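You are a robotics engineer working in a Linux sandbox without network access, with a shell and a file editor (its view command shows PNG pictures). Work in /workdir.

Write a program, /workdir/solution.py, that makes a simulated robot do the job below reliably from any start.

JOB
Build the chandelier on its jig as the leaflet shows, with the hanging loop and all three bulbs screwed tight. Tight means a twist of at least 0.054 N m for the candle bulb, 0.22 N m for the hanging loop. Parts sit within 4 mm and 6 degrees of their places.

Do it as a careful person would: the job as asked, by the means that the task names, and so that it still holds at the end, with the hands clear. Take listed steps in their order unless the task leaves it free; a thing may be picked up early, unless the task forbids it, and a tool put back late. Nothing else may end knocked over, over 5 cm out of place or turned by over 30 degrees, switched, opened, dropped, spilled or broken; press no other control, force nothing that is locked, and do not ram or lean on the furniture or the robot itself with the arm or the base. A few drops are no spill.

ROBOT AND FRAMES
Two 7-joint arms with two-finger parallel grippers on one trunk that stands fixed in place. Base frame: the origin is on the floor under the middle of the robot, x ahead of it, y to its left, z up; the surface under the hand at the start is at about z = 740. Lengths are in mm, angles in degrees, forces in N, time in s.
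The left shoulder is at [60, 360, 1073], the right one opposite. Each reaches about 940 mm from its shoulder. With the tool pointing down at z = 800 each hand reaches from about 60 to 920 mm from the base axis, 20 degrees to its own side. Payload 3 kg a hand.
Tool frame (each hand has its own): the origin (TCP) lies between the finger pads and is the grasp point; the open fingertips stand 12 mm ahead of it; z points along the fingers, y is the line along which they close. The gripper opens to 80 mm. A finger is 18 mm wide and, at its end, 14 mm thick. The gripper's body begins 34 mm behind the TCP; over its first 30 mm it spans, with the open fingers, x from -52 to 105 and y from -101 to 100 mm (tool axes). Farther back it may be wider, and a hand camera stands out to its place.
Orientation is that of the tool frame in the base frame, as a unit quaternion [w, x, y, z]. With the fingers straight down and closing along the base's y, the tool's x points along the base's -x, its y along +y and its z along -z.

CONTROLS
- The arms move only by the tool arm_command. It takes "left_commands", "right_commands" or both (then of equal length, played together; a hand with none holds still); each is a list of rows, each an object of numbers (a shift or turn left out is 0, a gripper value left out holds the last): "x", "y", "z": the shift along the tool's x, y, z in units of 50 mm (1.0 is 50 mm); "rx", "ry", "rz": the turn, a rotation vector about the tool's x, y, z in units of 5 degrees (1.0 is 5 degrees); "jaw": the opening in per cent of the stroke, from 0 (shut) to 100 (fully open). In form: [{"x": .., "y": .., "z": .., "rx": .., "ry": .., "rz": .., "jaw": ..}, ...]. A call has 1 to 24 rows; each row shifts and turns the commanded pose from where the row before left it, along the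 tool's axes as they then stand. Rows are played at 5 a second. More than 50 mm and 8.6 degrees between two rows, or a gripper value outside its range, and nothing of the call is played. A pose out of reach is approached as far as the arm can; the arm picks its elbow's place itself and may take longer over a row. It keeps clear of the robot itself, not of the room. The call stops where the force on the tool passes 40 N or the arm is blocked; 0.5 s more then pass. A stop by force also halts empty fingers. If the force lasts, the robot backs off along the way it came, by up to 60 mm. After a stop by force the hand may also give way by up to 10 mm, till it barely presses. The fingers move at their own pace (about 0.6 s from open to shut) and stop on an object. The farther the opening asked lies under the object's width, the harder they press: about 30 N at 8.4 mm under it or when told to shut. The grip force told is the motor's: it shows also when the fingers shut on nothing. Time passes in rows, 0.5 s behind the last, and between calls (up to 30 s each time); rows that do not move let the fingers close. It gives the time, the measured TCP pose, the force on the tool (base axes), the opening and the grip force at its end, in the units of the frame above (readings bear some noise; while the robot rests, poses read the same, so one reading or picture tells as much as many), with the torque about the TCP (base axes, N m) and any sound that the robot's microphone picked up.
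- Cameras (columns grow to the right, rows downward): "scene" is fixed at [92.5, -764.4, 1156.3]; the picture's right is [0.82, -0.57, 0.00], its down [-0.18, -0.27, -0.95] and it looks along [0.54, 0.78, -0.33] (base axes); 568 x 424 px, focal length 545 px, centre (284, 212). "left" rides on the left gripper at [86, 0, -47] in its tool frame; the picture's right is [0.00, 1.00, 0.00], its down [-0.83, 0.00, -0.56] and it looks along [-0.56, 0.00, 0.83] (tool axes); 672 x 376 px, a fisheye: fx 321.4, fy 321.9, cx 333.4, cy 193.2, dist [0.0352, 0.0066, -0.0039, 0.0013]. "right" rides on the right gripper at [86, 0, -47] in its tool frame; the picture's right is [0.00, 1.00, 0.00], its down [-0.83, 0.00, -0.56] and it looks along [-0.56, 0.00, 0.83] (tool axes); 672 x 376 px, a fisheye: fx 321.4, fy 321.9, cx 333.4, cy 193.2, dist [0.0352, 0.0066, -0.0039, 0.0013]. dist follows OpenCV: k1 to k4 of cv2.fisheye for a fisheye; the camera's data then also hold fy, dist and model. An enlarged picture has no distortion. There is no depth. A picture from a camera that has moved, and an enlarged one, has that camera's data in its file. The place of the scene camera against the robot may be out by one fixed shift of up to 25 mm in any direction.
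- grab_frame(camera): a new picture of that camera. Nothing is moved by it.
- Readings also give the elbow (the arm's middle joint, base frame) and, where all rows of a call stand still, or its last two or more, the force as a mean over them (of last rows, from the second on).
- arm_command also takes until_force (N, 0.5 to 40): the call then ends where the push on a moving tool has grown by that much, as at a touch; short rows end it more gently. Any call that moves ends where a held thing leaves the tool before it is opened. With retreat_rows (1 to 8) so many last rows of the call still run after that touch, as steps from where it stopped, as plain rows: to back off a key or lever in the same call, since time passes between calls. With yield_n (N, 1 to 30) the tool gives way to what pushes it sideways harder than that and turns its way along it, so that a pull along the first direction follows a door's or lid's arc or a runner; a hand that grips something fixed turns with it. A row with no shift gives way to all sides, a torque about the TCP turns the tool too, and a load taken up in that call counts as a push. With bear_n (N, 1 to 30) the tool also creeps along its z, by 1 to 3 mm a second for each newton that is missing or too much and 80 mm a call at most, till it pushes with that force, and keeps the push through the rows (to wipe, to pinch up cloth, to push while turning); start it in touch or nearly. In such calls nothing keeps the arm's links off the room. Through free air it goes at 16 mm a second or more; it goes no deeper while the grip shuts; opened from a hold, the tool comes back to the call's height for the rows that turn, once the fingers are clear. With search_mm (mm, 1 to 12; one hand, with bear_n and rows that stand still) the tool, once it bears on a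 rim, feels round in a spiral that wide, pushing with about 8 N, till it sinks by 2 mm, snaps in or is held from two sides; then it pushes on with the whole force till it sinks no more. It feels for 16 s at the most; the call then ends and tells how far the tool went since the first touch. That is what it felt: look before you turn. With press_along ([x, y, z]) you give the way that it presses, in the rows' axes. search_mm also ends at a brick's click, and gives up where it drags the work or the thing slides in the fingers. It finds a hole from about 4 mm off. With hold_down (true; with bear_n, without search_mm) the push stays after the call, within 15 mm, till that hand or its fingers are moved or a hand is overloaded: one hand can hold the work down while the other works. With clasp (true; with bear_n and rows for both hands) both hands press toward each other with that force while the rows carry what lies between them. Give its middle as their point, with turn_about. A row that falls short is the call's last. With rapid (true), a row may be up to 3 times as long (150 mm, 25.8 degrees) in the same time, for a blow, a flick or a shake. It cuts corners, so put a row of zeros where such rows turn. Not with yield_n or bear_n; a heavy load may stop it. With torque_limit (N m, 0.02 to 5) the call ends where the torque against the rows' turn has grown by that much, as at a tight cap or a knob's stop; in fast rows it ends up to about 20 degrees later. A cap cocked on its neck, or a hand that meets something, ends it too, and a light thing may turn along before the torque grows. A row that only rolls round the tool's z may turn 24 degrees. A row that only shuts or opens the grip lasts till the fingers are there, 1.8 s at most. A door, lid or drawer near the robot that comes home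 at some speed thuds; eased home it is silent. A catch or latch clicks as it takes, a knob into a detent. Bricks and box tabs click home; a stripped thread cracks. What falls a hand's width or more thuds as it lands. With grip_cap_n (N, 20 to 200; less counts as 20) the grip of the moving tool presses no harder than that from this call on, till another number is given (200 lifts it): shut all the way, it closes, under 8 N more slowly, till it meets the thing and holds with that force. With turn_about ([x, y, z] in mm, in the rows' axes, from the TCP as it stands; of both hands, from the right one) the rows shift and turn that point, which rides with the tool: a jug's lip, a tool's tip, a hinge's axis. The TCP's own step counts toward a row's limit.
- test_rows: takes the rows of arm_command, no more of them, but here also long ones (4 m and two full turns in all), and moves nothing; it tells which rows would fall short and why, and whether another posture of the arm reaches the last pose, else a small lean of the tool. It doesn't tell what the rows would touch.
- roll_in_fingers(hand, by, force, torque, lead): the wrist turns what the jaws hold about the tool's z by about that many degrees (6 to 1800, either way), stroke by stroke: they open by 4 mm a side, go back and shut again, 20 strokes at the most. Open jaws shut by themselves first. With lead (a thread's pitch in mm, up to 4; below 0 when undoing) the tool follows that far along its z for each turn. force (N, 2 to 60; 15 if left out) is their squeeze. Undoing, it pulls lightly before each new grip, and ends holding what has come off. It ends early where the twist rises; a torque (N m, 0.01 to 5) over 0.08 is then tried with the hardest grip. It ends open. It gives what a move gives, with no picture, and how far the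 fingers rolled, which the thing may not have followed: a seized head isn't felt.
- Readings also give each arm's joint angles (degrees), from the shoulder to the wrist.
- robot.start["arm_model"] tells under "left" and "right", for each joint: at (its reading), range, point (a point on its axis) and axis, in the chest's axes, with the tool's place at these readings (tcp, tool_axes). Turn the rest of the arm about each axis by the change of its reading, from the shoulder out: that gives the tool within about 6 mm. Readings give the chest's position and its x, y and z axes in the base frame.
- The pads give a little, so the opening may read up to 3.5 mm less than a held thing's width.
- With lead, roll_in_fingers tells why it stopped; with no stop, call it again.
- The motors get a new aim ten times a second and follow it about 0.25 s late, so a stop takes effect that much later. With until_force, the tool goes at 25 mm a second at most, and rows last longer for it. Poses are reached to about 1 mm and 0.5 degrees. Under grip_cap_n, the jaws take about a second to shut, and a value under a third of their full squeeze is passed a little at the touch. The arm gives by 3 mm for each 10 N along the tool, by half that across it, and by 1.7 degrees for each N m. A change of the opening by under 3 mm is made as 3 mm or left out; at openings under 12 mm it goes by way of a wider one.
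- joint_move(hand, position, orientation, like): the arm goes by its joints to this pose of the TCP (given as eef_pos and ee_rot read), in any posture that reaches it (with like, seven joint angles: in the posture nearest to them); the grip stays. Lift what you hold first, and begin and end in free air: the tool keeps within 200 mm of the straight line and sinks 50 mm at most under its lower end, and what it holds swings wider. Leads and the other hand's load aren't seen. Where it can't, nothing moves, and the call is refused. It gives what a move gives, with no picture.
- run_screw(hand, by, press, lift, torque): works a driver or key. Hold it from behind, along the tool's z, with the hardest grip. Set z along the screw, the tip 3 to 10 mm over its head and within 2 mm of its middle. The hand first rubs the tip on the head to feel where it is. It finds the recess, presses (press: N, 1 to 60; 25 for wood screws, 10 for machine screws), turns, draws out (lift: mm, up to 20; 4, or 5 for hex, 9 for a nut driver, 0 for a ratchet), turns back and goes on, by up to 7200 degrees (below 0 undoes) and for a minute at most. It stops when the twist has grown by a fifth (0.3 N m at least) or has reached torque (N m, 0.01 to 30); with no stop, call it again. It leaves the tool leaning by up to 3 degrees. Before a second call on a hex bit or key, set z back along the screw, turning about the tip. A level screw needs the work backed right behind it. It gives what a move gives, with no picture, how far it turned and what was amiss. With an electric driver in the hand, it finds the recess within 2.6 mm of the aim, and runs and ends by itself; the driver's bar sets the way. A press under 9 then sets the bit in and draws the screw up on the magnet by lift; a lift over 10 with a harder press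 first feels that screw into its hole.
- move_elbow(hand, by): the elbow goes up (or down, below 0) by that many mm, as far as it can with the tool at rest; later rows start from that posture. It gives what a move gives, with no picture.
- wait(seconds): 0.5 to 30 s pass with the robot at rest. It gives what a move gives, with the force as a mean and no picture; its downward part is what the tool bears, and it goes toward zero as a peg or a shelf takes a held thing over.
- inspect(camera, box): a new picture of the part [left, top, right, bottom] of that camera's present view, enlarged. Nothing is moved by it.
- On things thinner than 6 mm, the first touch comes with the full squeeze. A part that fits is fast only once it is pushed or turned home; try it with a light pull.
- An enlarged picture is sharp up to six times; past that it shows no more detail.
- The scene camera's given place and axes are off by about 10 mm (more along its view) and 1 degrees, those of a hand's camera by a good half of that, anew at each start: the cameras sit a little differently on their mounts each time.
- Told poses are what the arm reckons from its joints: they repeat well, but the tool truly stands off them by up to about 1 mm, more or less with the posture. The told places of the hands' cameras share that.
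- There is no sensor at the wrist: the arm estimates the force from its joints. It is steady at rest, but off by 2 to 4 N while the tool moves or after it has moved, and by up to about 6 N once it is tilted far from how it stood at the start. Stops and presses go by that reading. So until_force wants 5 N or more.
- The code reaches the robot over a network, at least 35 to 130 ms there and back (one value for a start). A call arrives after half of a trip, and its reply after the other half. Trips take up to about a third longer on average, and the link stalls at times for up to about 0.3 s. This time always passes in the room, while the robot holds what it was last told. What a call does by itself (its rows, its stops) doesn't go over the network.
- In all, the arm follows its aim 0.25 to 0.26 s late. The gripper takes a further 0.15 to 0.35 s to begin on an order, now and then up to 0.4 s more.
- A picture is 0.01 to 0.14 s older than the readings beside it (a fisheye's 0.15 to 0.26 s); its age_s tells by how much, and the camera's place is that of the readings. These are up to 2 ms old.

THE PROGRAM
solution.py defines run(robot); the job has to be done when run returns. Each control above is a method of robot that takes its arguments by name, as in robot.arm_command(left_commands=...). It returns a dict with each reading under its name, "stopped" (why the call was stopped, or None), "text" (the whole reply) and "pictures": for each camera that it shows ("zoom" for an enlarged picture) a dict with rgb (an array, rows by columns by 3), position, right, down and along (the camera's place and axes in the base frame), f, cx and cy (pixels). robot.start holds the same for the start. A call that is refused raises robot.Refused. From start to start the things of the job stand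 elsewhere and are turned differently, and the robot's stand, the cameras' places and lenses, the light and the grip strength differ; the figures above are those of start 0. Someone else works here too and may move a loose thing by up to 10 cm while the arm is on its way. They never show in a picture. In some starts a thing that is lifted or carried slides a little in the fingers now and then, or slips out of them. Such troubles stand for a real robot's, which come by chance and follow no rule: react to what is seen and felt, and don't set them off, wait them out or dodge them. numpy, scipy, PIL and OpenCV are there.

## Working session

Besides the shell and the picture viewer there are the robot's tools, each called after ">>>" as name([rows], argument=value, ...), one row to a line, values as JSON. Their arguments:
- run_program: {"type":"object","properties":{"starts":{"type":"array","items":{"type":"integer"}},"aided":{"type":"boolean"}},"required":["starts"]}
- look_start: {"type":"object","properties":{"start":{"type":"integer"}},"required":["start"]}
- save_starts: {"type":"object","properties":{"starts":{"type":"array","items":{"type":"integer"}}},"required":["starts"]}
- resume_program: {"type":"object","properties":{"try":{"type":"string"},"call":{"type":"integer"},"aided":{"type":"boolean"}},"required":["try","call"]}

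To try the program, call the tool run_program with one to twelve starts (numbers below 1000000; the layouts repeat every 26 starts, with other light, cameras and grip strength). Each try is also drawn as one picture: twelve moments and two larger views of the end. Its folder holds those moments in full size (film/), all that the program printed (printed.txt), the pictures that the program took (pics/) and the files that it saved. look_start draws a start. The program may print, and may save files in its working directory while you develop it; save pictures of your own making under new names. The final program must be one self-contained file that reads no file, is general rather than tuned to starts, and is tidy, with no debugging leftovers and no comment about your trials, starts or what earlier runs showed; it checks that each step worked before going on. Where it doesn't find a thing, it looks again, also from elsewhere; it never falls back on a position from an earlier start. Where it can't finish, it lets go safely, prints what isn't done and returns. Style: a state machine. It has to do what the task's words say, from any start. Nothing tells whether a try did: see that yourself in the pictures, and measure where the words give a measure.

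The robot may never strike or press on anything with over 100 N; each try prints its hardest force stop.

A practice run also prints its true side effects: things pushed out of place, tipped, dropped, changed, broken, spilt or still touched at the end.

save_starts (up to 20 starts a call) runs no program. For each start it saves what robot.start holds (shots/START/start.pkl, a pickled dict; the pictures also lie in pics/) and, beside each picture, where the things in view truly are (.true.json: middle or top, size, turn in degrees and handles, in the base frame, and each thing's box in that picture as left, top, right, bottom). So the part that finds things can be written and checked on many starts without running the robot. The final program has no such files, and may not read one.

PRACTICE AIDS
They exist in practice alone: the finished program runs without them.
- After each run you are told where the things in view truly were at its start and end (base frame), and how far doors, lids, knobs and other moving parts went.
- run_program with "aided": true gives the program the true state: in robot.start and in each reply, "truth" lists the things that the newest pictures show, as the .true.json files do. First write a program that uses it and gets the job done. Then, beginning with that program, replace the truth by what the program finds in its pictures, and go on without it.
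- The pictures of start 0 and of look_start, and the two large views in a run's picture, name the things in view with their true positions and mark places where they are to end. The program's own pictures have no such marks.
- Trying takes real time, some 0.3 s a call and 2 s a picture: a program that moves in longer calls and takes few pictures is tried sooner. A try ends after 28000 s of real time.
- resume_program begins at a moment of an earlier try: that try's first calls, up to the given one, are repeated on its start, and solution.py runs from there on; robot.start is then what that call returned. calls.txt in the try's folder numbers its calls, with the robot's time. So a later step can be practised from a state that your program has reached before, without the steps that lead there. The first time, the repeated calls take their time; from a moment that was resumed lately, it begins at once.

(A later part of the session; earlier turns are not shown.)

```bash
cd /workdir; cat src/e_room.py src/f_workshop.py src/g_calibration.py
```

```text
# ---------------------------------------------------------------------------------------------
# Keeping clear of things
# ---------------------------------------------------------------------------------------------

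TIGHT = 40.0


class Thing:
    """Something on the table or in a hand, with its shape and its last known pose."""

    def __init__(self, kind, pose, shape=None):
        self.kind, self.pose = kind, pose
        self.shape = shape or SHAPES[kind]

    def surface(self, spacing):
        return self.pose(self.shape.surface(spacing))


class Relief:
    """The height of what stands over each spot of the table, widened by several margins."""
    CELL, CORNER, SIZE = 2.0, vec(0, -1000), (650, 1000)
    MARGINS, COSTS = (2.5, 5, 9, 14, 22), (np.inf, TIGHT, 5, 1.5, 0.5, 0)
    LINK = FOREARM_LINK.surface(14)[~FOREARM_LINK.hides(FOREARM_LINK.surface(14))]

    def __init__(self, table, clouds):
        self.table = table
        self.height = np.zeros(self.SIZE, np.float32)
        for cloud in clouds:
            np.maximum.at(self.height.ravel(), self.cells(cloud), cloud[:, 2])
        self.widened = {}

    def cells(self, points):
        index = [((points[..., i] - self.CORNER[i]) / self.CELL + 0.5).astype(int) for i in (0, 1)]
        return np.ravel_multi_index(index, self.SIZE, mode="clip")

    def widen(self, margin):
        if margin not in self.widened:
            line = np.arange(-int(margin / self.CELL), int(margin / self.CELL) + 1) * self.CELL
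            disc = (np.hypot(*np.meshgrid(line, line)) <= margin + 0.5).astype(np.uint8)
            self.widened[margin] = cv2.dilate(self.height, disc).ravel() + 0.6 * margin
        return self.widened[margin]

    def over(self, points, margin):
        return self.widen(margin)[self.cells(points)]

    def swept(self, arm, poses, surface):
        """The hand's points and those of wrist and forearm, for each of the tool poses."""
        places, rotations = stack(poses)
        posture = arm.posture(places, rotations)
        hand = surface @ rotations.transpose(0, 2, 1) + places[:, None]
        return np.concatenate([hand, self.LINK @ posture.axes + posture.wrist[:, None]], 1)

    def crowding(self, arm, poses, surface):
        """For each tool pose a cost that grows near things. Straight up from it is free, too."""
        costs = arm.strain(poses)
        able = np.flatnonzero(np.isfinite(costs))
        if len(able):
            points = self.swept(arm, [poses[i] for i in able], surface)
            cells, heights = self.cells(points), points[..., 2].astype(np.float32)
            free = sum((self.widen(margin)[cells] < heights).all(1) for margin in self.MARGINS)
            costs[able] += np.array(self.COSTS)[free]
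            gap = np.clip(0.15 * (np.linalg.norm(surface, axis=1) - 50), 0.5, None)
            grounded = (heights[:, :len(surface)] < self.table + gap).any(1)
            astray = ((points[..., 1] < arm.lane[0]) | (points[..., 1] > arm.lane[1])).any(1)
            costs[able[grounded | astray]] = np.inf
        return costs + arm.misgivings(poses)

    def lifts(self, arm, poses, surface, margin):
        """How far each tool pose has to rise to pass over everything."""
        points = self.swept(arm, poses, surface)
        ground = np.maximum(self.over(points, margin), self.table + margin)
        return (ground - points[..., 2]).max(1)


def lean_and_azimuth(arm, pose, roll=None):
    """Splits a tool orientation; the azimuth is the one that the wrist's last joint can take."""
    lean = aligning(-UP, pose.axis)
    azimuth = bearing((lean.T @ pose.R)[:, 0])
    roll = arm.posture(*stack([pose])).roll[0] if roll is None else roll
    near = 180 + wrap(bearing(arm.shoulder - pose.p) - 180) + arm.side * roll
    return vec(*turn_of(lean), near + wrap(azimuth - near))


def upper_hull(values):
    """The lowest line over the values that rises once and then falls."""
    return np.minimum(np.maximum.accumulate(values), np.maximum.accumulate(values[::-1])[::-1])


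def detours(arm, first, last):
    """Stations between two states of the hand (place, lean, azimuth); direct ones come first."""
    def drawn_in(state, by):
        return np.r_[state[:3] + by * heading(bearing(arm.shoulder - state[:3])), state[3:]]

    for pull in (0, 60, 140, -100):
        yield [drawn_in(first, pull), drawn_in(last, pull)]
    middle, sideways = (first + last)[:3] / 2, heading(bearing(last - first) + 90)
    for bow, turned in product((0, 150, -150), (last, first)):
        yield [np.r_[middle + bow * sideways, turned[3:]]]


def routes(arm, goal, relief):
    """Ways that rise, pass over all things and end straight above the goal; best first."""
    start, surface = arm.aim, arm.surface()
    first = np.r_[start.p, lean_and_azimuth(arm, start, arm.read("joint angles")[6])]
    last = np.r_[goal.p, lean_and_azimuth(arm, goal)]
    for margin, stations in product((22, 14, 9), detours(arm, first, last)):
        states = [first]
        for station in (*stations, last):
            step = station - states[-1]
            count = math.ceil(max(np.linalg.norm(step[:2]) / 14, np.linalg.norm(step[3:]) / 4))
            states += list(np.linspace(states[-1], station, count + 1)[1:])
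        poses = [Pose(s[:3], turn(s[3:6]) @ tool_rotation(s[6])) for s in states + [last]]
        lifts = np.maximum(relief.lifts(arm, poses, surface, margin), 0)
        heights = upper_hull(np.array([pose.p[2] for pose in poses]) + lifts)
        heights = ndimage.maximum_filter1d(heights, 3)
        poses = [Pose((*pose.p[:2], z), pose.R) for pose, z in zip(poses, heights)]
        if np.isfinite(arm.strain(poses[1:])).all():
            yield [poses[0], *poses[:-1:2], poses[-1], poses[-1]]
# ---------------------------------------------------------------------------------------------
# The workshop: what is known of the table, and safe travel over it
# ---------------------------------------------------------------------------------------------

TABLE = 740.0
UNSEEN_HEIGHT, TALLEST_PART = 275.0, 112.0
PARKING_OFFSET = 470.0
EASY_ANGLES = (0, -30, 0, 125, 0, 85, 0)
FIXTURES = ("jig", "rack", "strip", "leaflet")


class Seat:
    """A part's place in the chandelier.

    `offset` is the part's pose on its host, `depth` how far it slides on to get there, and
    `thread` how far it is screwed on from there. `home` is the seat's place as long as
    nothing has shifted within its play.
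    """

    def __init__(self, kind, host, offset, depth, thread=0.0):
        self.kind, self.host, self.offset = kind, host, offset
        self.depth, self.thread = depth, thread
        self.part, self.done = None, False
        self.home = self.base.pose(offset.p)

    @property
    def base(self):
        return self.host.thing if isinstance(self.host, Seat) else self.host

    @property
    def goal(self):
        goal = self.base.pose * self.offset
        return Pose((*goal.p[:2], self.home[2]), goal.R)

    @property
    def thing(self):
        """The part that sits here, or a likeness of the one to come."""
        return self.part or Thing(self.kind, self.goal)

    def upright(self, pose):
        """The pose, set straight along the seat's axis."""
        return Pose(pose.p, aligning(pose.axis, self.goal.axis) @ pose.R)

    def bears(self, pose):
        """Whether a part in this pose is all the way down."""
        x, y, z = self.goal.inverse()(pose.p)
        return math.hypot(x, y) < 12 and -3.2 < z + self.thread < (2.5 if self.thread else 3.2)


def leaflet_steps(jig):
    """All seats in the order of the leaflet; of three alike, the farthest comes first."""
    def on_top(kind, host, height, top, thread=0.0):
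        return Seat(kind, host, Pose(UP * (height + thread)), top - height - thread, thread)

    hub = Seat("hub", jig, Pose(), NEST_TOP - HUB_FOOT)
    arms = [Seat("arm", hub, Pose((POCKET_RADIUS + ARM_SPAN) * heading(yaw) + 22.5 * UP, rot_z(yaw)), 20)
            for yaw in (0, 120, 240)]
    arms.sort(key=lambda seat: -seat.goal.p[0])
    stem = [on_top(kind, hub, height, STEM_TOP)
            for kind, height in (("cover", 72), ("column", 102), ("collar", 177))]
    loop = on_top("loop", hub, 200, STEM_TOP, 9.3)
    cups = [on_top("cup", arm, POST_SEAT, POST_TOP) for arm in arms]
    sleeves = [on_top("sleeve", arm, POST_SEAT + 4, POST_TOP) for arm in arms]
    bulbs = [on_top("bulb", arm, 99, POST_TOP, 8) for arm in arms]
    shades = [on_top("shade", cup, 3.5, 109) for cup in cups]
    return [hub, *arms, *stem, loop, *cups, *sleeves, *bulbs, *shades]


class Workshop:
    def __init__(self, robot):
        readings = dict(robot.start)
        self.arms = [Arm(robot, name, readings) for name in HANDS]
        self.things, self.seats = [], []
        self.jig = self.area = None
        self.floor = TABLE + UNSEEN_HEIGHT

    def set_jig(self, pose):
        self.jig = Thing("jig", pose)
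        self.things = [self.jig, Thing("hub", pose)]

    def lay_out(self):
        """Sets what follows from the survey: the seats, the table's extent and the arms' lanes."""
        self.seats = leaflet_steps(self.jig)
        self.seats[0].part, self.seats[0].done = self.of_kind("hub")[0], True
        self.floor = TABLE + TALLEST_PART
        places = np.array([thing.pose.p[:2] for thing in self.things])
        self.area = np.c_[places.min(0) + 25, places.max(0) - 25]
        left, right = self.arms
        wall = max(left.shoulder[1] + 120, *(part.pose.p[1] + 140 for part in self.loose()))
        left.lane = (self.parking(right).p[1] + 125, wall)
        right.lane = (-np.inf, self.parking(left).p[1] - 125)

    def other(self, arm):
        return self.arms[1 - self.arms.index(arm)]

    def holder(self):
        return next((arm for arm in self.arms if arm.load), None)

    def next_seat(self):
        return next((seat for seat in self.seats if not seat.done), None)

    def unseat(self, part):
        for seat in self.seats:
            if seat.part is part:
                seat.part, seat.done = None, False

    def of_kind(self, kind):
        return [thing for thing in self.things if thing.kind == kind]

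    def standing(self, *without):
        held = [arm.load for arm in self.arms]
        return [thing for thing in self.things if thing not in without and thing not in held]

    def loose(self):
        seated = [seat.part for seat in self.seats]
        return [thing for thing in self.standing(*seated) if thing.kind not in FIXTURES]

    def movable(self):
        """The loose parts, and the hub as long as it bears nothing."""
        seated = [seat.part for seat in self.seats if seat.part]
        return self.loose() + (seated if len(seated) == 1 else [])

    def around(self, thing):
        """The shapes and poses of the things that may hide this one."""
        held = [(arm.load.shape, arm.pose * arm.grip) for arm in self.arms
                if arm.load and arm.load is not thing]
        return held + [(other.shape, other.pose) for other in self.standing(thing)]

    def is_bare(self, places):
        """Whether no known thing takes up the table at these places."""
        clouds = [thing.surface(2.5) for thing in self.standing()]
        low = [cloud if thing.kind == "leaflet" else cloud[cloud[:, 2] < TABLE + 20]
               for thing, cloud in zip(self.standing(), clouds)]
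        return Relief(TABLE, low).over(places, 2.5) < TABLE

    def relief(self, *extra):
        return Relief(self.floor, [*(thing.surface(2.5) for thing in self.standing()), *extra])

    def headroom(self, arm, pose):
        """How far the hand has to stay above this pose to be well clear of all things."""
        return max(0.0, self.relief().lifts(arm, [pose], arm.surface(), 22)[0])

    def parking(self, arm):
        aside = self.jig.pose.p[1] + PARKING_OFFSET * arm.side if self.jig else 300 * arm.side
        return Pose((400, aside, TABLE + 340), tool_rotation(180))

    def park(self, arm):
        if not arm.parked:
            self.fly(arm, self.parking(arm))
            arm.parked = True

    def set_opening(self, arm, width):
        """Lifts the empty hand clear of all things, and sets its fingers there."""
        self.park(self.other(arm))
        if headroom := self.headroom(arm, arm.aim):
            arm.move(arm.aim.shifted(UP * headroom))
        arm.jaw(width)

    def travel(self, arm, goal):
        """Takes the hand over all things to the goal, with the other hand out of the way."""
        self.park(self.other(arm))
        self.fly(arm, goal)

    def way_to(self, arm, goal):
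        other = self.other(arm)
        ways = routes(arm, goal, self.relief(other.pose(other.surface())))
        return next((way for way in islice(ways, 8) if arm.reaches([*way, goal])), None)

    def unwind(self, arm):
        """Takes an arm that is cramped straight up, and from there to an easy posture."""
        rest = Pose((420, 300 * arm.side, TABLE + 480), tool_rotation(180))
        tops = (arm.aim.shifted(UP * rise) for rise in np.arange(rest.p[2] - arm.aim.p[2], 0, -40))
        if top := next((top for top in tops if arm.reaches([top])), None):
            arm.move(top)
        if arm.aim.p[2] > TABLE + UNSEEN_HEIGHT:
            arm.move_joints(rest, EASY_ANGLES)

    def fly(self, arm, goal):
        way = None if arm.is_flipped() else self.way_to(arm, goal)
        if way is None and not arm.parked:
            self.unwind(arm)
            way = self.way_to(arm, goal)
        if way is None:
            raise StepFailed(f"no way for the {arm.name} arm")
        arm.parked = False
        leaning = angle_between(arm.aim.axis, goal.axis) > 25
        for leg in np.array_split(way, math.ceil(len(way) / (8 if leaning else 14))):
            arm.move(*leg)
            arm.raise_elbow(4 if leg[-1] is way[-1] else 20)
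            if arm.is_flipped():
                arm.failures.append(goal)
                raise StepFailed(f"the {arm.name} wrist has flipped over")
        near = goal.shifted(UP * min(70, way[-1].p[2] - goal.p[2]))
        arm.move(near, *(near.toward(goal, share) for share in (0.4, 0.7, 0.9, 1, 1)))
# ---------------------------------------------------------------------------------------------
# Finding the jig and calibrating the cameras on it
# ---------------------------------------------------------------------------------------------

HUB_MARKS = np.array([(*corner, HUB_TOP) for corner in HEXAGON.polygon] + [(0, 0, STEM_TOP)])
CALIBRATION_STANCES = ((50, 15), (0, -8), (0, 22), (-50, 5), (-90, 30), (-140, 15), (-180, 34))
ROUGH_SPREAD = (12, 12, 12, 2, 2, 2)
LOOKOUTS = ((380, -30), (260, -30), (380, -280), (380, 60))


def grid(xs, ys, step):
    lines = np.arange(*xs, step), np.arange(*ys, step), [TABLE]
    return np.stack(np.meshgrid(*lines), -1).reshape(-1, 3)


def stance_over(arm, point, height, azimuth, tilt):
    """A tool pose, `height` over the table, that looks at the point; it leans as far as it must."""
    about = np.cross(UP, heading(bearing(arm.shoulder - point)))
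    for lean in (0, 8, 16, 24, 32):
        rotation = turn(lean * about) @ tool_rotation(azimuth, tilt)
        camera = Pose(R=rotation) * CAMERA
        distance = (point[2] - TABLE - height - camera.p[2]) / camera.axis[2]
        stance = Pose(point - distance * camera.axis - camera.p, rotation)
        if camera.axis[2] < -0.6 and arm.strain([stance])[0] < 2.5:
            return stance
    return None


def visit(shop, arm, point, height, azimuth, tilt):
    """Points the camera at the point, if the arm can; tells whether it does."""
    stance = stance_over(arm, point, height, azimuth, tilt)
    if stance is None:
        return False
    try:
        shop.travel(arm, stance.shifted(UP * shop.headroom(arm, stance)))
    except StepFailed:
        return False
    arm.settle()
    return True


def best_match(shape, rests, places, views, step, spread):
    scores = scan(shape, rests, places, views, step)
    rest, place = np.unravel_index(scores.argmax(), scores.shape)
    guess = rests[rest].shifted(places[place])
    return fit_shape(shape, views, guess, spread, search=step)


def find_jig(shop):
    arm = shop.arms[1]
    rests = [Pose(R=rot_z(yaw)) for yaw in range(-88, 90, 8)]
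    places = grid((330, 850), (-330, 330), 6)
    for lookout in (None, *LOOKOUTS):
        if lookout:
            shop.travel(arm, Pose((*lookout, TABLE + 350), tool_rotation(180)))
        fit = best_match(SHAPES["jig with hub"], rests, places, [arm.frame()], 6, [6, 6, 6, 1, 1, 5])
        if fit.score > 0.6:
            return shop.set_jig(fit.pose)
    raise CannotFinish("the jig was not found")


def pad_marks(frames, width):
    """The outer front corners of the dark finger pads: their places, and where they are seen."""
    view = frames[0]
    picture = np.max([frame.rgb.mean(2, np.float32) for frame in frames], 0)
    corners = np.array([(9.2, side * (width / 2 + 9.5), 10.2) for side in (-1, 1)])
    ahead, outward = np.mgrid[-17:17:0.1, -17:17:0.1]
    seen = []
    for corner in corners:
        offsets = np.stack([0 * ahead, np.sign(corner[1]) * outward, ahead], -1)
        uv = view.project(view.tool(corner + offsets))
        front, flank = np.gradient(ndimage.gaussian_filter(sample(picture, uv), 3.5))
        response = (np.maximum(ndimage.uniform_filter1d(flank, 90, 0, origin=44), 0) ** 0.5
                    * np.maximum(ndimage.uniform_filter1d(front, 60, 1, origin=29), 0))
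        response[np.hypot(ahead, outward) > 8] = 0
        seen.append(uv[np.unravel_index(response.argmax(), response.shape)])
    return view, view.tool(corners), np.array(seen)


def rough_mount(views, hub):
    """The camera's shift along its view that lets the jig's outline fit best."""
    def score(mount):
        for view in views:
            view.pose = view.told * mount
        return sum(fit_shape(SHAPES["jig with hub"], [view], hub, ROUGH_SPREAD, search=30).score
                   for view in views)

    return max((Pose(UP * depth) for depth in (0, -11, 11, -22, 22)), key=score)


def adjust(views, mount, hub, shape, spread, search=0.0, pads=None):
    """The camera's mount and the hub's pose that agree best with all the views."""
    marks = []
    for view in views:
        view.pose = view.told * mount
        fit = fit_shape(shape, [view], hub, spread, search=search)
        if fit.score > 0.45:
            marks.append((view, view.project(fit.pose(HUB_MARKS))))
    if len(marks) < 4:
        raise StepFailed("too few good views of the jig")

    def gaps(change):
        moved = hub * small_pose(change[6:])
        found = [turn_of(moved.R)[:2]]
        pairs = [(view, moved(HUB_MARKS), seen) for view, seen in marks]
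        for view, points, seen in pairs + ([pads] if pads else []):
            view.pose = view.told * mount * small_pose(change[:6])
            found.append((view.project(points) - seen).ravel() * 300 / view.f)
        return np.concatenate(found)

    change = least_squares(gaps, np.zeros(12), loss="soft_l1").x
    return mount * small_pose(change[:6]), hub * small_pose(change[6:])


def facing_pockets(hub, views):
    """The hub's pose, turned so that its x points along a pocket."""
    def brightness(pose):
        pockets = pose([POCKET_RADIUS * heading(a) + HUB_TOP * UP for a in (0, 120, 240)])
        return sum(float(sample(view.rgb, view.project(pockets)).sum()) for view in views)

    return min((hub * Pose(R=rot_z(yaw)) for yaw in (0, 180)), key=brightness)


def calibrate(shop, arm):
    """Finds how the camera sits on the hand, and how far the arm's readings are off."""
    hub, views, frames = shop.jig.pose, [], []
    for azimuth, tilt in CALIBRATION_STANCES:
        if visit(shop, arm, hub((0, 0, 110)), 320, 180 + arm.side * azimuth, tilt):
            views.append(arm.zoom(hub(HUB_MARKS), 45))
            frames.append(arm.frame())
    mount, hub = adjust(views, rough_mount(views[:3], hub), hub, SHAPES["jig with hub"], ROUGH_SPREAD, 30)
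    for _ in range(2):
        frames[0].pose = frames[0].told * mount
        mount, hub = adjust(views, mount, hub, SHAPES["hub in jig"], [2, 2, 2, 0.5, 0.5, 0.5],
                            pads=pad_marks(frames, arm.width))
    hub = facing_pockets(hub, views)
    if not shop.other(arm).calibrated:
        shop.set_jig(Pose((*hub.p[:2], TABLE), rot_z(bearing(hub.R[:, 0]))))
    error = hub.p - shop.jig.pose.p
    arm.mount, arm.bias, arm.calibrated = mount, arm.bias + error, True
    arm.aim = arm.pose
    for frame in frames:
        frame.pose, frame.tool = (frame.told * mount).shifted(-error), frame.tool.shifted(-error)
    return frames
```

```bash
cd /workdir; cat src/g_survey.py src/g_tumble.py
```

```text
# ---------------------------------------------------------------------------------------------
# Finding the parts and what else stands on the table
# ---------------------------------------------------------------------------------------------

# How a thing looks: how many there are, its material and a point that shows it, its ways of
# resting (as laid out, and after a fall), how finely it is searched for, and the least score.
Look = namedtuple("Look", "count material probe laid fallen step sure", defaults=(3, 0.47))


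def turned_round(tipped, step, span=360):
    return [rot_z(yaw) @ tipped for yaw in range(-span // 2, span // 2, step)]


UPRIGHT, TIPPED = [np.eye(3)], turned_round(rot_y(90), 10, 180)
LOOKS = {
    "leaflet": Look(1, None, (0, 0, 0), turned_round(np.eye(3), 2, 64), [], 9, 0.55),
    "hub": Look(1, "black", (0, 0, HUB_TOP), turned_round(np.eye(3), 6, 60), []),
    "arm": Look(3, "black", (0, 0, 70), turned_round(np.eye(3), 20),
                turned_round(rot_x(90), 8) + turned_round(rot_x(-90), 8), 4, 0.35),
    "strip": Look(1, "wood", (0, 0, 15), turned_round(np.eye(3), 5, 180), [], 5),
    "cover": Look(1, "black", (0, 0, 16), UPRIGHT, []),
    "cup": Look(3, "brass", (19, 0, 2), UPRIGHT, []),
    "collar": Look(1, "brass", (0, 0, 12), UPRIGHT, TIPPED),
    "column": Look(1, "black", (0, 0, 37), UPRIGHT, TIPPED),
    "loop": Look(1, "black", (0, 0, 16), turned_round(rot_y(107), 15), UPRIGHT),
    "bulb": Look(3, "white", (0, 0, 42), turned_round(rot_y(95), 15), []),
    "sleeve": Look(3, "cream", (0, 0, 25), UPRIGHT, TIPPED),
    "shade": Look(3, "cream", (0, 0, 55), UPRIGHT, TIPPED, 3, 0.42),
}
KEYED_PARTS, TURNED_PARTS = ("hub", "arm"), ("hub", "arm", "loop")
STANDING_HEIGHTS = {"hub": -HUB_FOOT, "arm": 8.0}


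def is_upright(pose):
    return pose.axis[2] > 0.9


def stands_level(pose):
    return pose.axis[2] > 0.9995


def nearest_rest(kind, rotation):
    """The way of resting that a part which is put down like this comes to."""
    yaws = (bearing(rotation[:, 0]), bearing(rotation[:, 2]))
    rests = [rot_z(yaws[0])] if rotation[2, 2] > 0.9 else []
    rests += [rot_z(yaws[1] - bearing(rest[:, 2])) @ rest
              for rest in LOOKS[kind].laid + LOOKS[kind].fallen if rest[2, 2] < 0.9]
    return max(rests, key=lambda rest: (rest * rotation).sum(), default=rot_z(yaws[0]))


def resting(kind, rotation):
    """The thing's pose when it rests on z = 0 in this way, with its probe over the origin."""
    probe = rotation @ LOOKS[kind].probe
    if rotation[2, 2] > 0.9:
        height = STANDING_HEIGHTS.get(kind, 0.0)
    else:
        height = -(SHAPES[kind].surface(2.5) @ rotation.T)[:, 2].min()
    return Pose((-probe[0], -probe[1], height), rotation)


def set_on_table(kind, pose):
    """The pose that a part comes to when it is lowered on to the table like this."""
    place = vec(*pose(LOOKS[kind].probe)[:2], TABLE)
    return resting(kind, nearest_rest(kind, pose.R)).shifted(place)


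def likely_places(kind, rest, places, views):
    """The places where most of the views show the thing's material."""
    if LOOKS[kind].material is None:
        return places[places[:, 0] > places[:, 0].mean()]
    probes = places + rest(LOOKS[kind].probe)
    votes = np.zeros(len(places))
    for view in views:
        uv = view.project(probes)
        shown = view.shows(uv) & (np.linalg.norm(probes - view.pose.p, axis=1) < 620)
        votes += shown * (view.shows_material(LOOKS[kind].material, uv) - 0.45)
    return places[votes > 0.6]


def refit(shop, thing, views, slack):
    """Fits a thing that rests on the table to the views, from a guess up to `slack` mm off."""
    middle = thing.pose(thing.shape.middle)
    if not stands_level(thing.pose):
        spread = [slack, slack, 1.5, 5, 5, 8]
    else:
        spread = [slack, slack, 0.7, 0, 0, 0 if LOOKS[thing.kind].laid is UPRIGHT else 6]
    return fit_shape(thing.shape, nearest_views(views, middle, 6), thing.pose, spread, Pose(middle),
                     shop.around(thing), slack)


def find(shop, kind, count, views, places, fallen=False):
    """Up to `count` things of a kind at these places of the table; the clearest come first."""
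    look, found = LOOKS[kind], []
    places = places[shop.is_bare(places)]
    for rotations in (look.laid, look.fallen if fallen else []):
        rests = [resting(kind, rotation) for rotation in rotations]
        likely = likely_places(kind, rests[0], places, views) if rests else []
        if len(likely):
            scores = scan(SHAPES[kind], rests, likely, views, look.step)
            for _ in range(count + 2):
                rest, place = np.unravel_index(scores.argmax(), scores.shape)
                if scores[rest, place] > 0.12:
                    guess = Thing(kind, rests[rest].shifted(likely[place]))
                    found.append(refit(shop, guess, views, look.step))
                    scores[:, np.linalg.norm(likely - likely[place], axis=1) < 25] = 0
    things = []
    for fit in sorted(found, key=lambda fit: -fit.score):
        apart = all(flat_distance(fit.pose(look.probe), thing.pose(look.probe)) > 30
                    for thing in things)
        if fit.score > look.sure and apart:
            pose = facing_pockets(fit.pose, nearest_views(views, fit.pose.p, 4)) if kind == "hub" else fit.pose
            things.append(Thing(kind, pose))
    return things[:count]


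def add_rack(shop):
    """The rack stands under the three arms."""
    arms = [arm.pose for arm in shop.of_kind("arm")]
    if len(arms) == 3 and not shop.of_kind("rack"):
        middle = np.mean([pose.p for pose in arms], 0)
        facing = bearing(sum(pose.R[:, 0] for pose in arms))
        shop.things.append(Thing("rack", Pose((*middle[:2], TABLE), rot_z(facing))))


def table_places(shop, step):
    x, y, _ = shop.jig.pose.p
    return grid((x - 280, x + 400), (y - 660, y + 620), step)


def overview(shop, arm, shift=0.0, azimuth=180.0):
    """Pictures of this arm's half of the table."""
    frames = []
    for ahead, aside in ((150, 0), (150, 220), (150, 440), (-130, 440), (-130, 220)):
        point = shop.jig.pose.p + vec(ahead + shift, arm.side * (aside - abs(shift)), 0)
        if visit(shop, arm, point, 330, azimuth, 22):
            frames.append(arm.frame())
    return frames


def look_round(shop, place):
    """Pictures of a place of the table from several sides, by the nearer arm if it can."""
    frames = []
    for arm in sorted(shop.arms, key=lambda arm: flat_distance(arm.shoulder, place)):
        for azimuth in (180, 110, 250, 50, 310):
            if len(frames) < 4 and visit(shop, arm, place, 230, azimuth, 15):
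                frames.append(arm.frame())
    return frames


def check_neighbours(shop, views, place):
    """Measures the loose parts near a place anew, and forgets those that are no longer there."""
    for part in shop.loose():
        if flat_distance(part.pose.p, place) < 150:
            fit = refit(shop, part, views, 4)
            if fit.score > LOOKS[part.kind].sure:
                part.pose = fit.pose
            elif fit.score:
                shop.things.remove(part)


def find_on_seat(shop, seat, views):
    """A part that has dropped on to its seat, or part of the way, if the views show one."""
    likeness = Thing(seat.kind, seat.goal)
    near = nearest_views(views, likeness.pose(likeness.shape.middle), 4)
    fit = max((fit_shape(likeness.shape, near, seat.goal.shifted(UP * height), [1, 1, 3, 2, 2, 2],
                         None, shop.around(likeness)) for height in np.arange(-seat.thread, seat.depth + 3, 4)),
              key=lambda fit: fit.score)
    return Thing(seat.kind, fit.pose) if fit.score > 0.5 else None


def take_stock(shop, views, fallen, near=None):
    """Adds what the views show of the things not yet known; returns the kinds still missing."""
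    for kind, look in LOOKS.items():
        missing = look.count - len(shop.of_kind(kind))
        if missing and (near is None or kind not in FIXTURES):
            places = table_places(shop, look.step)
            if near is not None:
                places = places[np.linalg.norm(places - near, axis=1) < 220]
            shop.things += find(shop, kind, missing, views, places, fallen)
            add_rack(shop)
            shop.arms[0].settle()
    return [kind for kind, look in LOOKS.items() if len(shop.of_kind(kind)) < look.count]
# ---------------------------------------------------------------------------------------------
# Finding a part that has fallen: it may lie anyhow, on the table or on other things
# ---------------------------------------------------------------------------------------------

TWO_WAY_PARTS = ("column", "collar", "sleeve", "shade")
SPINS = {"arm": range(0, 360, 15), "loop": range(0, 180, 30)}


def underside(points):
    """The lowest of the points over each small patch of the table."""
    points = points[np.argsort(points[:, 2])]
    return points[np.unique(np.round(points[:, :2] / 6) @ (1, 1000), return_index=True)[1]]


def ways_to_lie(kind, relief, places):
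    """Yields poses about a part's centre, each with the places at which the part may rest so.

    It may rest where no further tilt would let its centre sink.
    """
    points, centre = SHAPES[kind].surface(7), SHAPES[kind].surface(2.5).mean(0)
    ground = np.maximum(relief.widen(2.5) - 1.5, TABLE)
    cells, seen = relief.cells(places), set()
    spins, pitches = SPINS.get(kind, [0]), np.arange(0, 181, 7.5)

    def heights(pose):
        under = underside(pose(points))
        offsets = relief.cells(places[0] + under) - cells[0]
        below = ground.take(offsets[:, None] + cells, mode="clip")
        return (below - under[:, 2:].astype(np.float32)).max(0)

    for yaw in range(0, 360, 10):
        poses = [Pose(R=rot_z(yaw) @ rot_y(pitch) @ rot_z(spin)) * Pose(-centre)
                 for spin, pitch in product(spins, pitches)]
        levels = np.reshape([heights(pose) for pose in poses], (len(spins), len(pitches), -1))
        lowest = ndimage.minimum_filter(levels, (3, 3, 1), mode=("wrap", "nearest", "nearest"))
        for pose, level, least in zip(poses, *(a.reshape(len(poses), -1) for a in (levels, lowest))):
            key = tuple(np.round(pose.R if kind in SPINS else pose.axis, 2).ravel())
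            if key not in seen and (level == least).any():
                seen.add(key)
                yield pose, np.c_[places[:, :2], level][level == least]


def find_fallen(shop, kind, views, origin, reach):
    """The part, if the views show it within reach of the place over which it was lost."""
    look, guesses = LOOKS[kind], []
    places = table_places(shop, 4)
    places = places[np.linalg.norm(places - origin, axis=1) < reach]
    clouds = [thing.surface(2.5) for thing in shop.standing()]
    for ceiling in (45, UNSEEN_HEIGHT):
        relief = Relief(TABLE, [cloud[cloud[:, 2] < TABLE + ceiling] for cloud in clouds])
        for pose, spots in ways_to_lie(kind, relief, places):
            if not SHAPES[kind].clear:
                spots = likely_places(kind, pose, spots, views)
            if len(spots):
                scores = scan(SHAPES[kind], [pose], spots, views, 4)[0]
                guesses.append((scores.max(), pose.shifted(spots[scores.argmax()])))
        fits = [refit(shop, Thing(kind, pose), views, 4) for pose in islice(varied(guesses), 30)]
        fits = [fit for fit in fits if fit.score > look.sure and is_new(shop, kind, fit.pose)]
        if fits:
            return Thing(kind, top_first(kind, max(fits, key=lambda fit: fit.score).pose, origin))
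    return None


def varied(guesses):
    """Yields the poses of scored guesses, best first, but only a few for any one place."""
    counts = Counter()
    for _, pose in sorted(guesses, key=lambda guess: -guess[0]):
        patch = tuple(pose.p // 30)
        counts[patch] += 1
        if counts[patch] < 4:
            yield pose


def is_new(shop, kind, pose):
    """Whether a part in this pose would be none of the things that are known."""
    probe = pose(LOOKS[kind].probe)
    return all(np.linalg.norm(probe - thing.pose(LOOKS[thing.kind].probe)) > 20
               for thing in shop.standing() if thing.kind not in FIXTURES)


def top_first(kind, pose, origin):
    """A part that looks alike from both ends has toppled with its top away from where it fell."""
    middle = pose(SHAPES[kind].middle)
    if kind in TWO_WAY_PARTS and pose.axis @ (unit((middle - origin) * (1, 1, 0)) + 2 * UP) < 0:
        return pose.turned(turn(180 * pose.R[:, 0]), middle)
    return pose


def take_fallen(shop, views, missing, origin, reach):
    """Adds the missing parts that lie in odd ways; returns the kinds of parts still missing."""
    left = []
    for kind in missing:
        if kind not in FIXTURES:
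            found = find_fallen(shop, kind, views, origin, reach)
            shop.things += [found] if found else []
            left += [kind] if len(shop.of_kind(kind)) < LOOKS[kind].count else []
    return left
```

```bash
cd /workdir; cat src/h_planning.py
```

```text
# ---------------------------------------------------------------------------------------------
# Planning: which hand takes which part, how, and where to
# ---------------------------------------------------------------------------------------------

# Where a part is held: the height on its axis, its width there, and how far off the hand's middle
# it lies before the fingers shut. A standing part is held by its top. A lying one is held near
# its foot to be passed on. To be put aside it may also be held askew, by so many degrees.
Hold = namedtuple("Hold", "height width aside", defaults=(0,))
TOP_HOLDS = {"hub": Hold(195, 10), "arm": Hold(101, 17), "cover": Hold(33.5, 24),
             "column": Hold(71, 22), "collar": Hold(14, 36), "loop": Hold(33, 34),
             "cup": Hold(15, 60), "sleeve": Hold(42, 25), "bulb": Hold(42, 32),
             "shade": Hold(96, 54)}
FOOT_HOLDS = {"arm": Hold(68, 17), "column": Hold(30, 22), "loop": Hold(7, 26),
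              "sleeve": Hold(12, 25), "bulb": Hold(6, 11), "shade": Hold(55, 54)}
ASKEW = (0, 25, -25)
ASIDE_HOLDS = {
    "arm": {Hold(68, 17): (0,), Hold(30, 8): (0,)},
    "column": {Hold(height, 22): ASKEW for height in (15, 37, 60)},
    "collar": {Hold(12, 36): (0,), Hold(12, 24): (90,)},
    "sleeve": {Hold(12, 25): ASKEW, Hold(39, 25): ASKEW, Hold(25, 51): (90,)},
    "shade": {Hold(height, 54): (0,) for height in (30, 55, 80)},
    "bulb": {Hold(42, 32): (0,), Hold(41, 35): (20, -20, 40, -40), Hold(32, 64): (90,)},
    "loop": {Hold(7, 26): (0,), Hold(33, 34): (0, 15, -15, 30, -30),
             Hold(24, 51): (60, -60, 75, -75, 90)},
}
AZIMUTHS = range(360, 0, -10)
TILTS = (0, 10, -10, 20, -20, 30, -30, 45)
DEEPEST_CONTACT = 9.5

# A grasp: tool poses for one hold with their costs, the grips in which it leads to the seat, and
# whether those are the other hand's.
Grasp = namedtuple("Grasp", "hold tools costs grips passed_on", defaults=((), False))
Choice = namedtuple("Choice", "cost tool drop", defaults=(np.inf, None, 0.0))
# A plan: `arm` takes `part` at `tool`, and `placer` brings it in `grip` to a seat or to a spot.
Plan = namedtuple("Plan", "cost part arm hold tool placer grip spot",
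                  defaults=(np.inf, *[None] * 7))


def opening_for(hold):
    return min(hold.width + 18 + 2 * hold.aside, STROKE)


def tilt_cost(tilt):
    return 0.07 * abs(tilt) + 0.002 * tilt ** 2


def best_of(costs, tools, drops=None):
    best = int(np.argmin(costs))
    return Choice(costs[best], tools[best], 0.0 if drops is None else drops[best])


def lowest_fingertip(rotation, width):
    corners = np.array(list(product((-9.5, 9.5), (-width / 2 - 14, width / 2 + 14), [12])))
    return (corners @ rotation[2]).min()


@lru_cache(maxsize=None)
def top_grip(kind, azimuth, tilt):
    """The pose, in the tool's frame, of a part that is held by its top."""
    rotation = tool_rotation(azimuth, tilt)
    height = max(TOP_HOLDS[kind].height, 2.5 - lowest_fingertip(rotation, 0))
    return Pose(UP * height, rotation).inverse()


def settled(kind, hold, grip):
    """The grip once the fingers have shut: they centre the part, and set a tube square to them."""
    centre, closing = grip(UP * hold.height), vec(0, 1, 0)
    if kind in TWO_WAY_PARTS and abs(grip.axis @ closing) < 0.6:
        grip = grip.turned(aligning(grip.axis, across(grip.axis, closing)), centre)
    return grip.shifted(-closing * centre[1])


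def rising_way(tool):
    """The most upward direction that stays midway between the fingers."""
    return across(UP, tool.R[:, 1])


def top_grasps(part):
    kind = part.kind
    groups = [(AZIMUTHS, 0)] if kind != "loop" else [((0, 180), 0)]
    if kind == "arm":
        groups = [([side + skew], abs(skew) / 8) for side in (90, 270) for skew in (0, 30, -30, 60, -60)]
    elif kind == "hub":
        groups = [([azimuth], 0) for azimuth in range(0, 360, 30)]
    for tilt, (azimuths, cost) in product(TILTS, groups):
        tools = [part.pose * top_grip(kind, azimuth, tilt).inverse() for azimuth in azimuths]
        yield Grasp(TOP_HOLDS[kind], tools, np.full(len(tools), cost + tilt_cost(tilt)),
                    [top_grip(kind, azimuths[0], tilt)])


def side_grasp(part, hold, skews, flips, tilts):
    """Tool poses round a lying part, each as deep as the table allows or a little higher."""
    centre, tools, costs = part.pose(UP * hold.height), [], []
    leans = (0,) if hold.aside else (0, 12, -12, 24, -24)
    for skew, flip, tilt, lean, aside in product(skews, flips, tilts, leans, {hold.aside, -hold.aside}):
        azimuth = bearing(-part.pose.axis) + skew + flip
        tool = Pose(centre, turn(lean * heading(azimuth)) @ tool_rotation(azimuth, tilt))
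        way = rising_way(tool)
        least = (TABLE + 1.5 - centre[2] - lowest_fingertip(tool.R, opening_for(hold))) / way[2]
        for rise in np.arange(max(least, 0), DEEPEST_CONTACT, 3):
            tools.append(tool.shifted(way * rise + aside * tool.R[:, 1]))
            costs.append(tilt_cost(tilt) + 2 * tilt_cost(lean) + min(abs(skew) / 6, 6)
                         + 0.1 * rise ** 2 + 0.6 * hold.aside)
    return Grasp(hold, tools, np.array(costs))


def side_grasps(part):
    kind = part.kind
    if kind in FOOT_HOLDS:
        under = 90 * round(bearing(-part.pose.R[2]) / 90) if kind == "arm" else 0
        grasp = side_grasp(part, FOOT_HOLDS[kind], [0], [0], (0, -12, -24))
        yield grasp._replace(grips=[top_grip(kind, under, tilt) for tilt in (0, 10)], passed_on=True)
    else:
        grasp = side_grasp(part, Hold(12, 36), [0], [0], [40])
        yield grasp._replace(grips=[tool.inverse() * part.pose for tool in grasp.tools[:1]])
    for hold, skews in ASIDE_HOLDS[kind].items():
        for aside in {0, max(0, (STROKE - 18 - hold.width) / 2)}:
            yield side_grasp(part, hold._replace(aside=aside), skews, (0, 180), (0, 15, -15, 30, -25, 40))


@lru_cache(maxsize=40)
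def grasps(kind, pose):
    lying = kind in ASIDE_HOLDS and not is_upright(pose)
    return [grasp for grasp in (side_grasps if lying else top_grasps)(Thing(kind, pose)) if grasp.tools]


def free_turns(costs):
    """For each step of a clockwise round, how many steps on from it are roomy as well."""
    ahead = np.array([np.roll(costs < 8, -step) for step in range(len(costs))])
    return np.maximum(np.cumprod(ahead, 0).sum(0) - 1, 0)


class Scene:
    """The table as it is or as it will be, for costing the hand's poses."""

    def __init__(self, shop, things, seat=None):
        self.shop, self.seat = shop, seat
        self.relief = Relief(TABLE, [thing.surface(2.5) for thing in things])
        self.seatings = {}
        if seat:
            under = [thing for thing in things if flat_distance(thing.pose.p, seat.goal.p) < 6]
            self.under = Relief(0, [thing.surface(2) for thing in under])
            self.around = Relief(TABLE, [thing.surface(2.5) for thing in things if thing not in under])

    def holding(self, arm, hold, tools, costs=0.0):
        """The best of these tool poses for taking a part up or putting it down."""
        costs = costs + self.relief.crowding(arm, tools, hand_surface(opening_for(hold)))
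        raised = [tool.shifted(UP * (TALLEST_PART + 25)) for tool in tools]
        return best_of(costs + 0.2 * arm.strain(raised), tools)

    def setting(self, arm, hold, grip, spot):
        """The best tool pose for having a part just over the spot."""
        turns = AZIMUTHS if is_upright(spot) and hold != TOP_HOLDS["arm"] else [0]
        tools = [spot.shifted(UP * 3) * Pose(R=rot_z(yaw)) * grip.inverse() for yaw in turns]
        return self.holding(arm, hold._replace(aside=0), tools)

    def seating(self, arm, grip):
        """The best tool pose for the part in its seat, and how far short of it to let go."""
        if (arm, grip) not in self.seatings:
            seat, surface = self.seat, hand_surface(opening_for(TOP_HOLDS[self.seat.kind]))
            tools = [seat.goal * Pose(R=rot_z(azimuth)) * grip.inverse()
                     for azimuth in ([0] if seat.kind in KEYED_PARTS else AZIMUTHS)]
            drops = np.maximum(self.under.lifts(arm, tools, surface, 3), 0)
            lowest = [tool.shifted(UP * drop) for tool, drop in zip(tools, drops)]
            costs = self.around.crowding(arm, lowest, surface)
            if seat.thread:
                costs = costs + 60 / (1 + free_turns(costs))
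            costs += 0.2 * drops + 0.2 * arm.strain([tool.shifted(UP * (seat.depth + 45))
                                                           for tool in tools])
            costs[drops > np.clip(seat.depth - 25, 0, 30)] = np.inf
            self.seatings[arm, grip] = best_of(costs, tools, drops)
        return self.seatings[arm, grip]

    def pick(self, part, arms=None):
        """The best plan for just taking the part up."""
        best = Plan()
        for grasp, arm in product(grasps(part.kind, part.pose), arms or self.shop.arms):
            if grasp.costs.min() + 1 < best.cost:
                pick = self.holding(arm, *grasp[:3])
                if pick.cost < best.cost:
                    best = Plan(pick.cost, part, arm, grasp.hold, pick.tool, arm)
        return best

    def delivery(self, part):
        """The best plan for bringing the part straight to the seat."""
        best = Plan()
        for grasp, arm in product(grasps(part.kind, part.pose), self.shop.arms):
            placer = self.shop.other(arm) if grasp.passed_on else arm
            for grip in grasp.grips if grasp.costs.min() + 2 < best.cost else ():
                onward = self.seating(placer, grip).cost
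                if grasp.costs.min() + onward < best.cost:
                    pick = self.holding(arm, *grasp[:3])
                    if pick.cost + onward < best.cost:
                        best = Plan(pick.cost + onward, part, arm, grasp.hold, pick.tool, placer, grip)
        return best


class Planner:
    """Chooses the next move: a part to its seat, or a part out of the way or within reach."""
    MOST_MOVES = 4

    def __init__(self, shop):
        self.shop = shop
        self.verdicts = {}
        self.moves = Counter()

    def next_plan(self, seat):
        parts = [part for part in self.shop.loose() if part.kind == seat.kind]
        awkward = [part for part in self.shop.loose() if part not in parts and self.in_the_way(part)]
        stuck = [part for part in parts if flat_distance(part.pose.p, seat.goal.p) < 20]
        parts = stuck or parts
        plan = next((plan for plan in self.options(seat, parts, awkward) if plan.part), None)
        if plan is None:
            raise CannotFinish(f"no hand can bring a {seat.kind} to its place")
        self.moves[plan.part] += plan.spot is not None
        return plan

    def options(self, seat, parts, awkward):
        """Plans in the order of preference: roomy ones before those that pass close by things."""
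        limits = (TIGHT, 3 * TIGHT)
        for limit, part in product(limits, awkward):
            yield self.removal(part, limit)
        direct = min((self.scene([part], seat).delivery(part) for part in parts),
                     key=lambda plan: plan.cost)
        for limit in limits:
            if direct.cost < limit:
                yield direct
            for part in parts:
                yield self.unblocking(part, Scene.delivery, limit, seat)
            for part in parts:
                yield self.removal(part, limit)

    def scene(self, without, seat=None):
        return Scene(self.shop, self.shop.standing(*without), seat)

    def seats_for(self, part):
        return [seat for seat in self.shop.seats if seat.kind == part.kind and seat.part in (None, part)]

    def built_before(self, seat):
        """The fixtures, and the chandelier as it stands when this seat's turn comes."""
        earlier = self.shop.seats[:self.shop.seats.index(seat)]
        fixtures = [thing for thing in self.shop.things if thing.kind in FIXTURES]
        return fixtures + [each.thing for each in earlier]

    def in_the_way(self, part):
        """Whether the growing chandelier would touch the part, or shut the hands out from it."""
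        if self.verdicts.get(part, [None])[0] is not part.pose:
            whole = Relief(TABLE, [seat.thing.surface(2.5) for seat in self.shop.seats])
            later = Scene(self.shop, self.built_before(self.seats_for(part)[-1]))
            covered = whole.over(part.surface(6), 9).max() > TABLE
            self.verdicts[part] = part.pose, covered or later.pick(part).cost >= TIGHT
        return self.verdicts[part][1]

    def removal(self, part, limit):
        """A plan that puts the part aside or else, first, a neighbour that hinders this."""
        plan = self.putting_aside(part, limit)
        return plan if plan.part else self.unblocking(part, Scene.pick, limit)

    def unblocking(self, part, attempt, limit, seat=None):
        """A plan that puts aside a neighbour which hinders the attempt."""
        places = [part.pose.p, seat.goal.p] if seat else [part.pose.p]

        def works_without(things):
            return attempt(self.scene([part, *things], seat), part).cost < limit

        def distance(thing):
            return min(flat_distance(thing.pose.p, place) for place in places)

        near = sorted((thing for thing in self.shop.movable() if thing is not part and distance(thing) < 230),
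                      key=lambda thing: (thing.kind == "hub", distance(thing) - thing.surface(8)[:, 2].max()))
        if works_without([]):
            return Plan()
        while works_without(near):
            needed = list(near)
            for thing in near[::-1]:
                if works_without([other for other in needed if other is not thing]):
                    needed.remove(thing)
            for thing in needed:
                if (plan := self.putting_aside(thing, limit, places)).part:
                    return plan
                near.remove(thing)
        return Plan()

    def spots(self, part, pose, avoid=()):
        """Free spots of the table for a part that is turned like this, with costs; best first."""
        shop, pose = self.shop, set_on_table(part.kind, pose)
        places = grid(*shop.area, 25)
        taken = shop.standing(part) + [seat.thing for seat in shop.seats]
        room = cKDTree(np.concatenate([thing.surface(8)[:, :2] for thing in taken]))
        size = np.ptp(pose(part.shape.surface(8))[:, :2], axis=0).max() / 2
        gaps = room.query(places[:, :2])[0] - size
        for place in avoid:
            gaps = np.minimum(gaps, np.linalg.norm((places - place)[:, :2], axis=1) - size - 130)
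        shifts = (places - pose(part.shape.middle)) * (1, 1, 0)
        costs = 0.12 * np.maximum(110 - gaps, 0) + np.linalg.norm(shifts, axis=1) / 200
        return [(costs[i], pose.shifted(shifts[i])) for i in np.argsort(costs) if gaps[i] > 12]

    def putting_aside(self, part, limit, avoid=()):
        """The best plan that leaves the part where it can later be fetched from."""
        if self.moves[part] >= self.MOST_MOVES or (part.kind == "arm" and is_upright(part.pose)):
            return Plan()
        now, seats = self.scene([part]), self.seats_for(part)
        seat = seats[0] if seats[0] is self.shop.next_seat() else seats[-1]
        picks = [plan for arm in self.shop.arms if (plan := now.pick(part, [arm])).cost < limit]
        waiting = [each.kind for each in self.shop.seats[self.shop.seats.index(seat):]]
        others = [thing for thing in self.shop.loose() if thing.kind in waiting and thing is not part]
        later = Scene(self.shop, self.built_before(seat) + others, seat)
        best = Plan()
        for cost, spot in self.spots(part, part.pose, avoid) if picks else ():
            if cost + 12 > best.cost:
                break
            for yaw, plan in product([0] if is_upright(part.pose) else range(0, 360, 30), picks):
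                turned = spot.turned(rot_z(yaw), spot(part.shape.middle))
                grip = settled(part.kind, plan.hold, plan.tool.inverse() * part.pose)
                there = plan.cost + now.setting(plan.arm, plan.hold, grip, turned).cost
                if there < limit and cost + there + 2 < best.cost:
                    onward = later.delivery(Thing(part.kind, turned)).cost
                    if onward < limit and cost + there + onward < best.cost:
                        best = plan._replace(cost=cost + there + onward, spot=turned)
        return best
```

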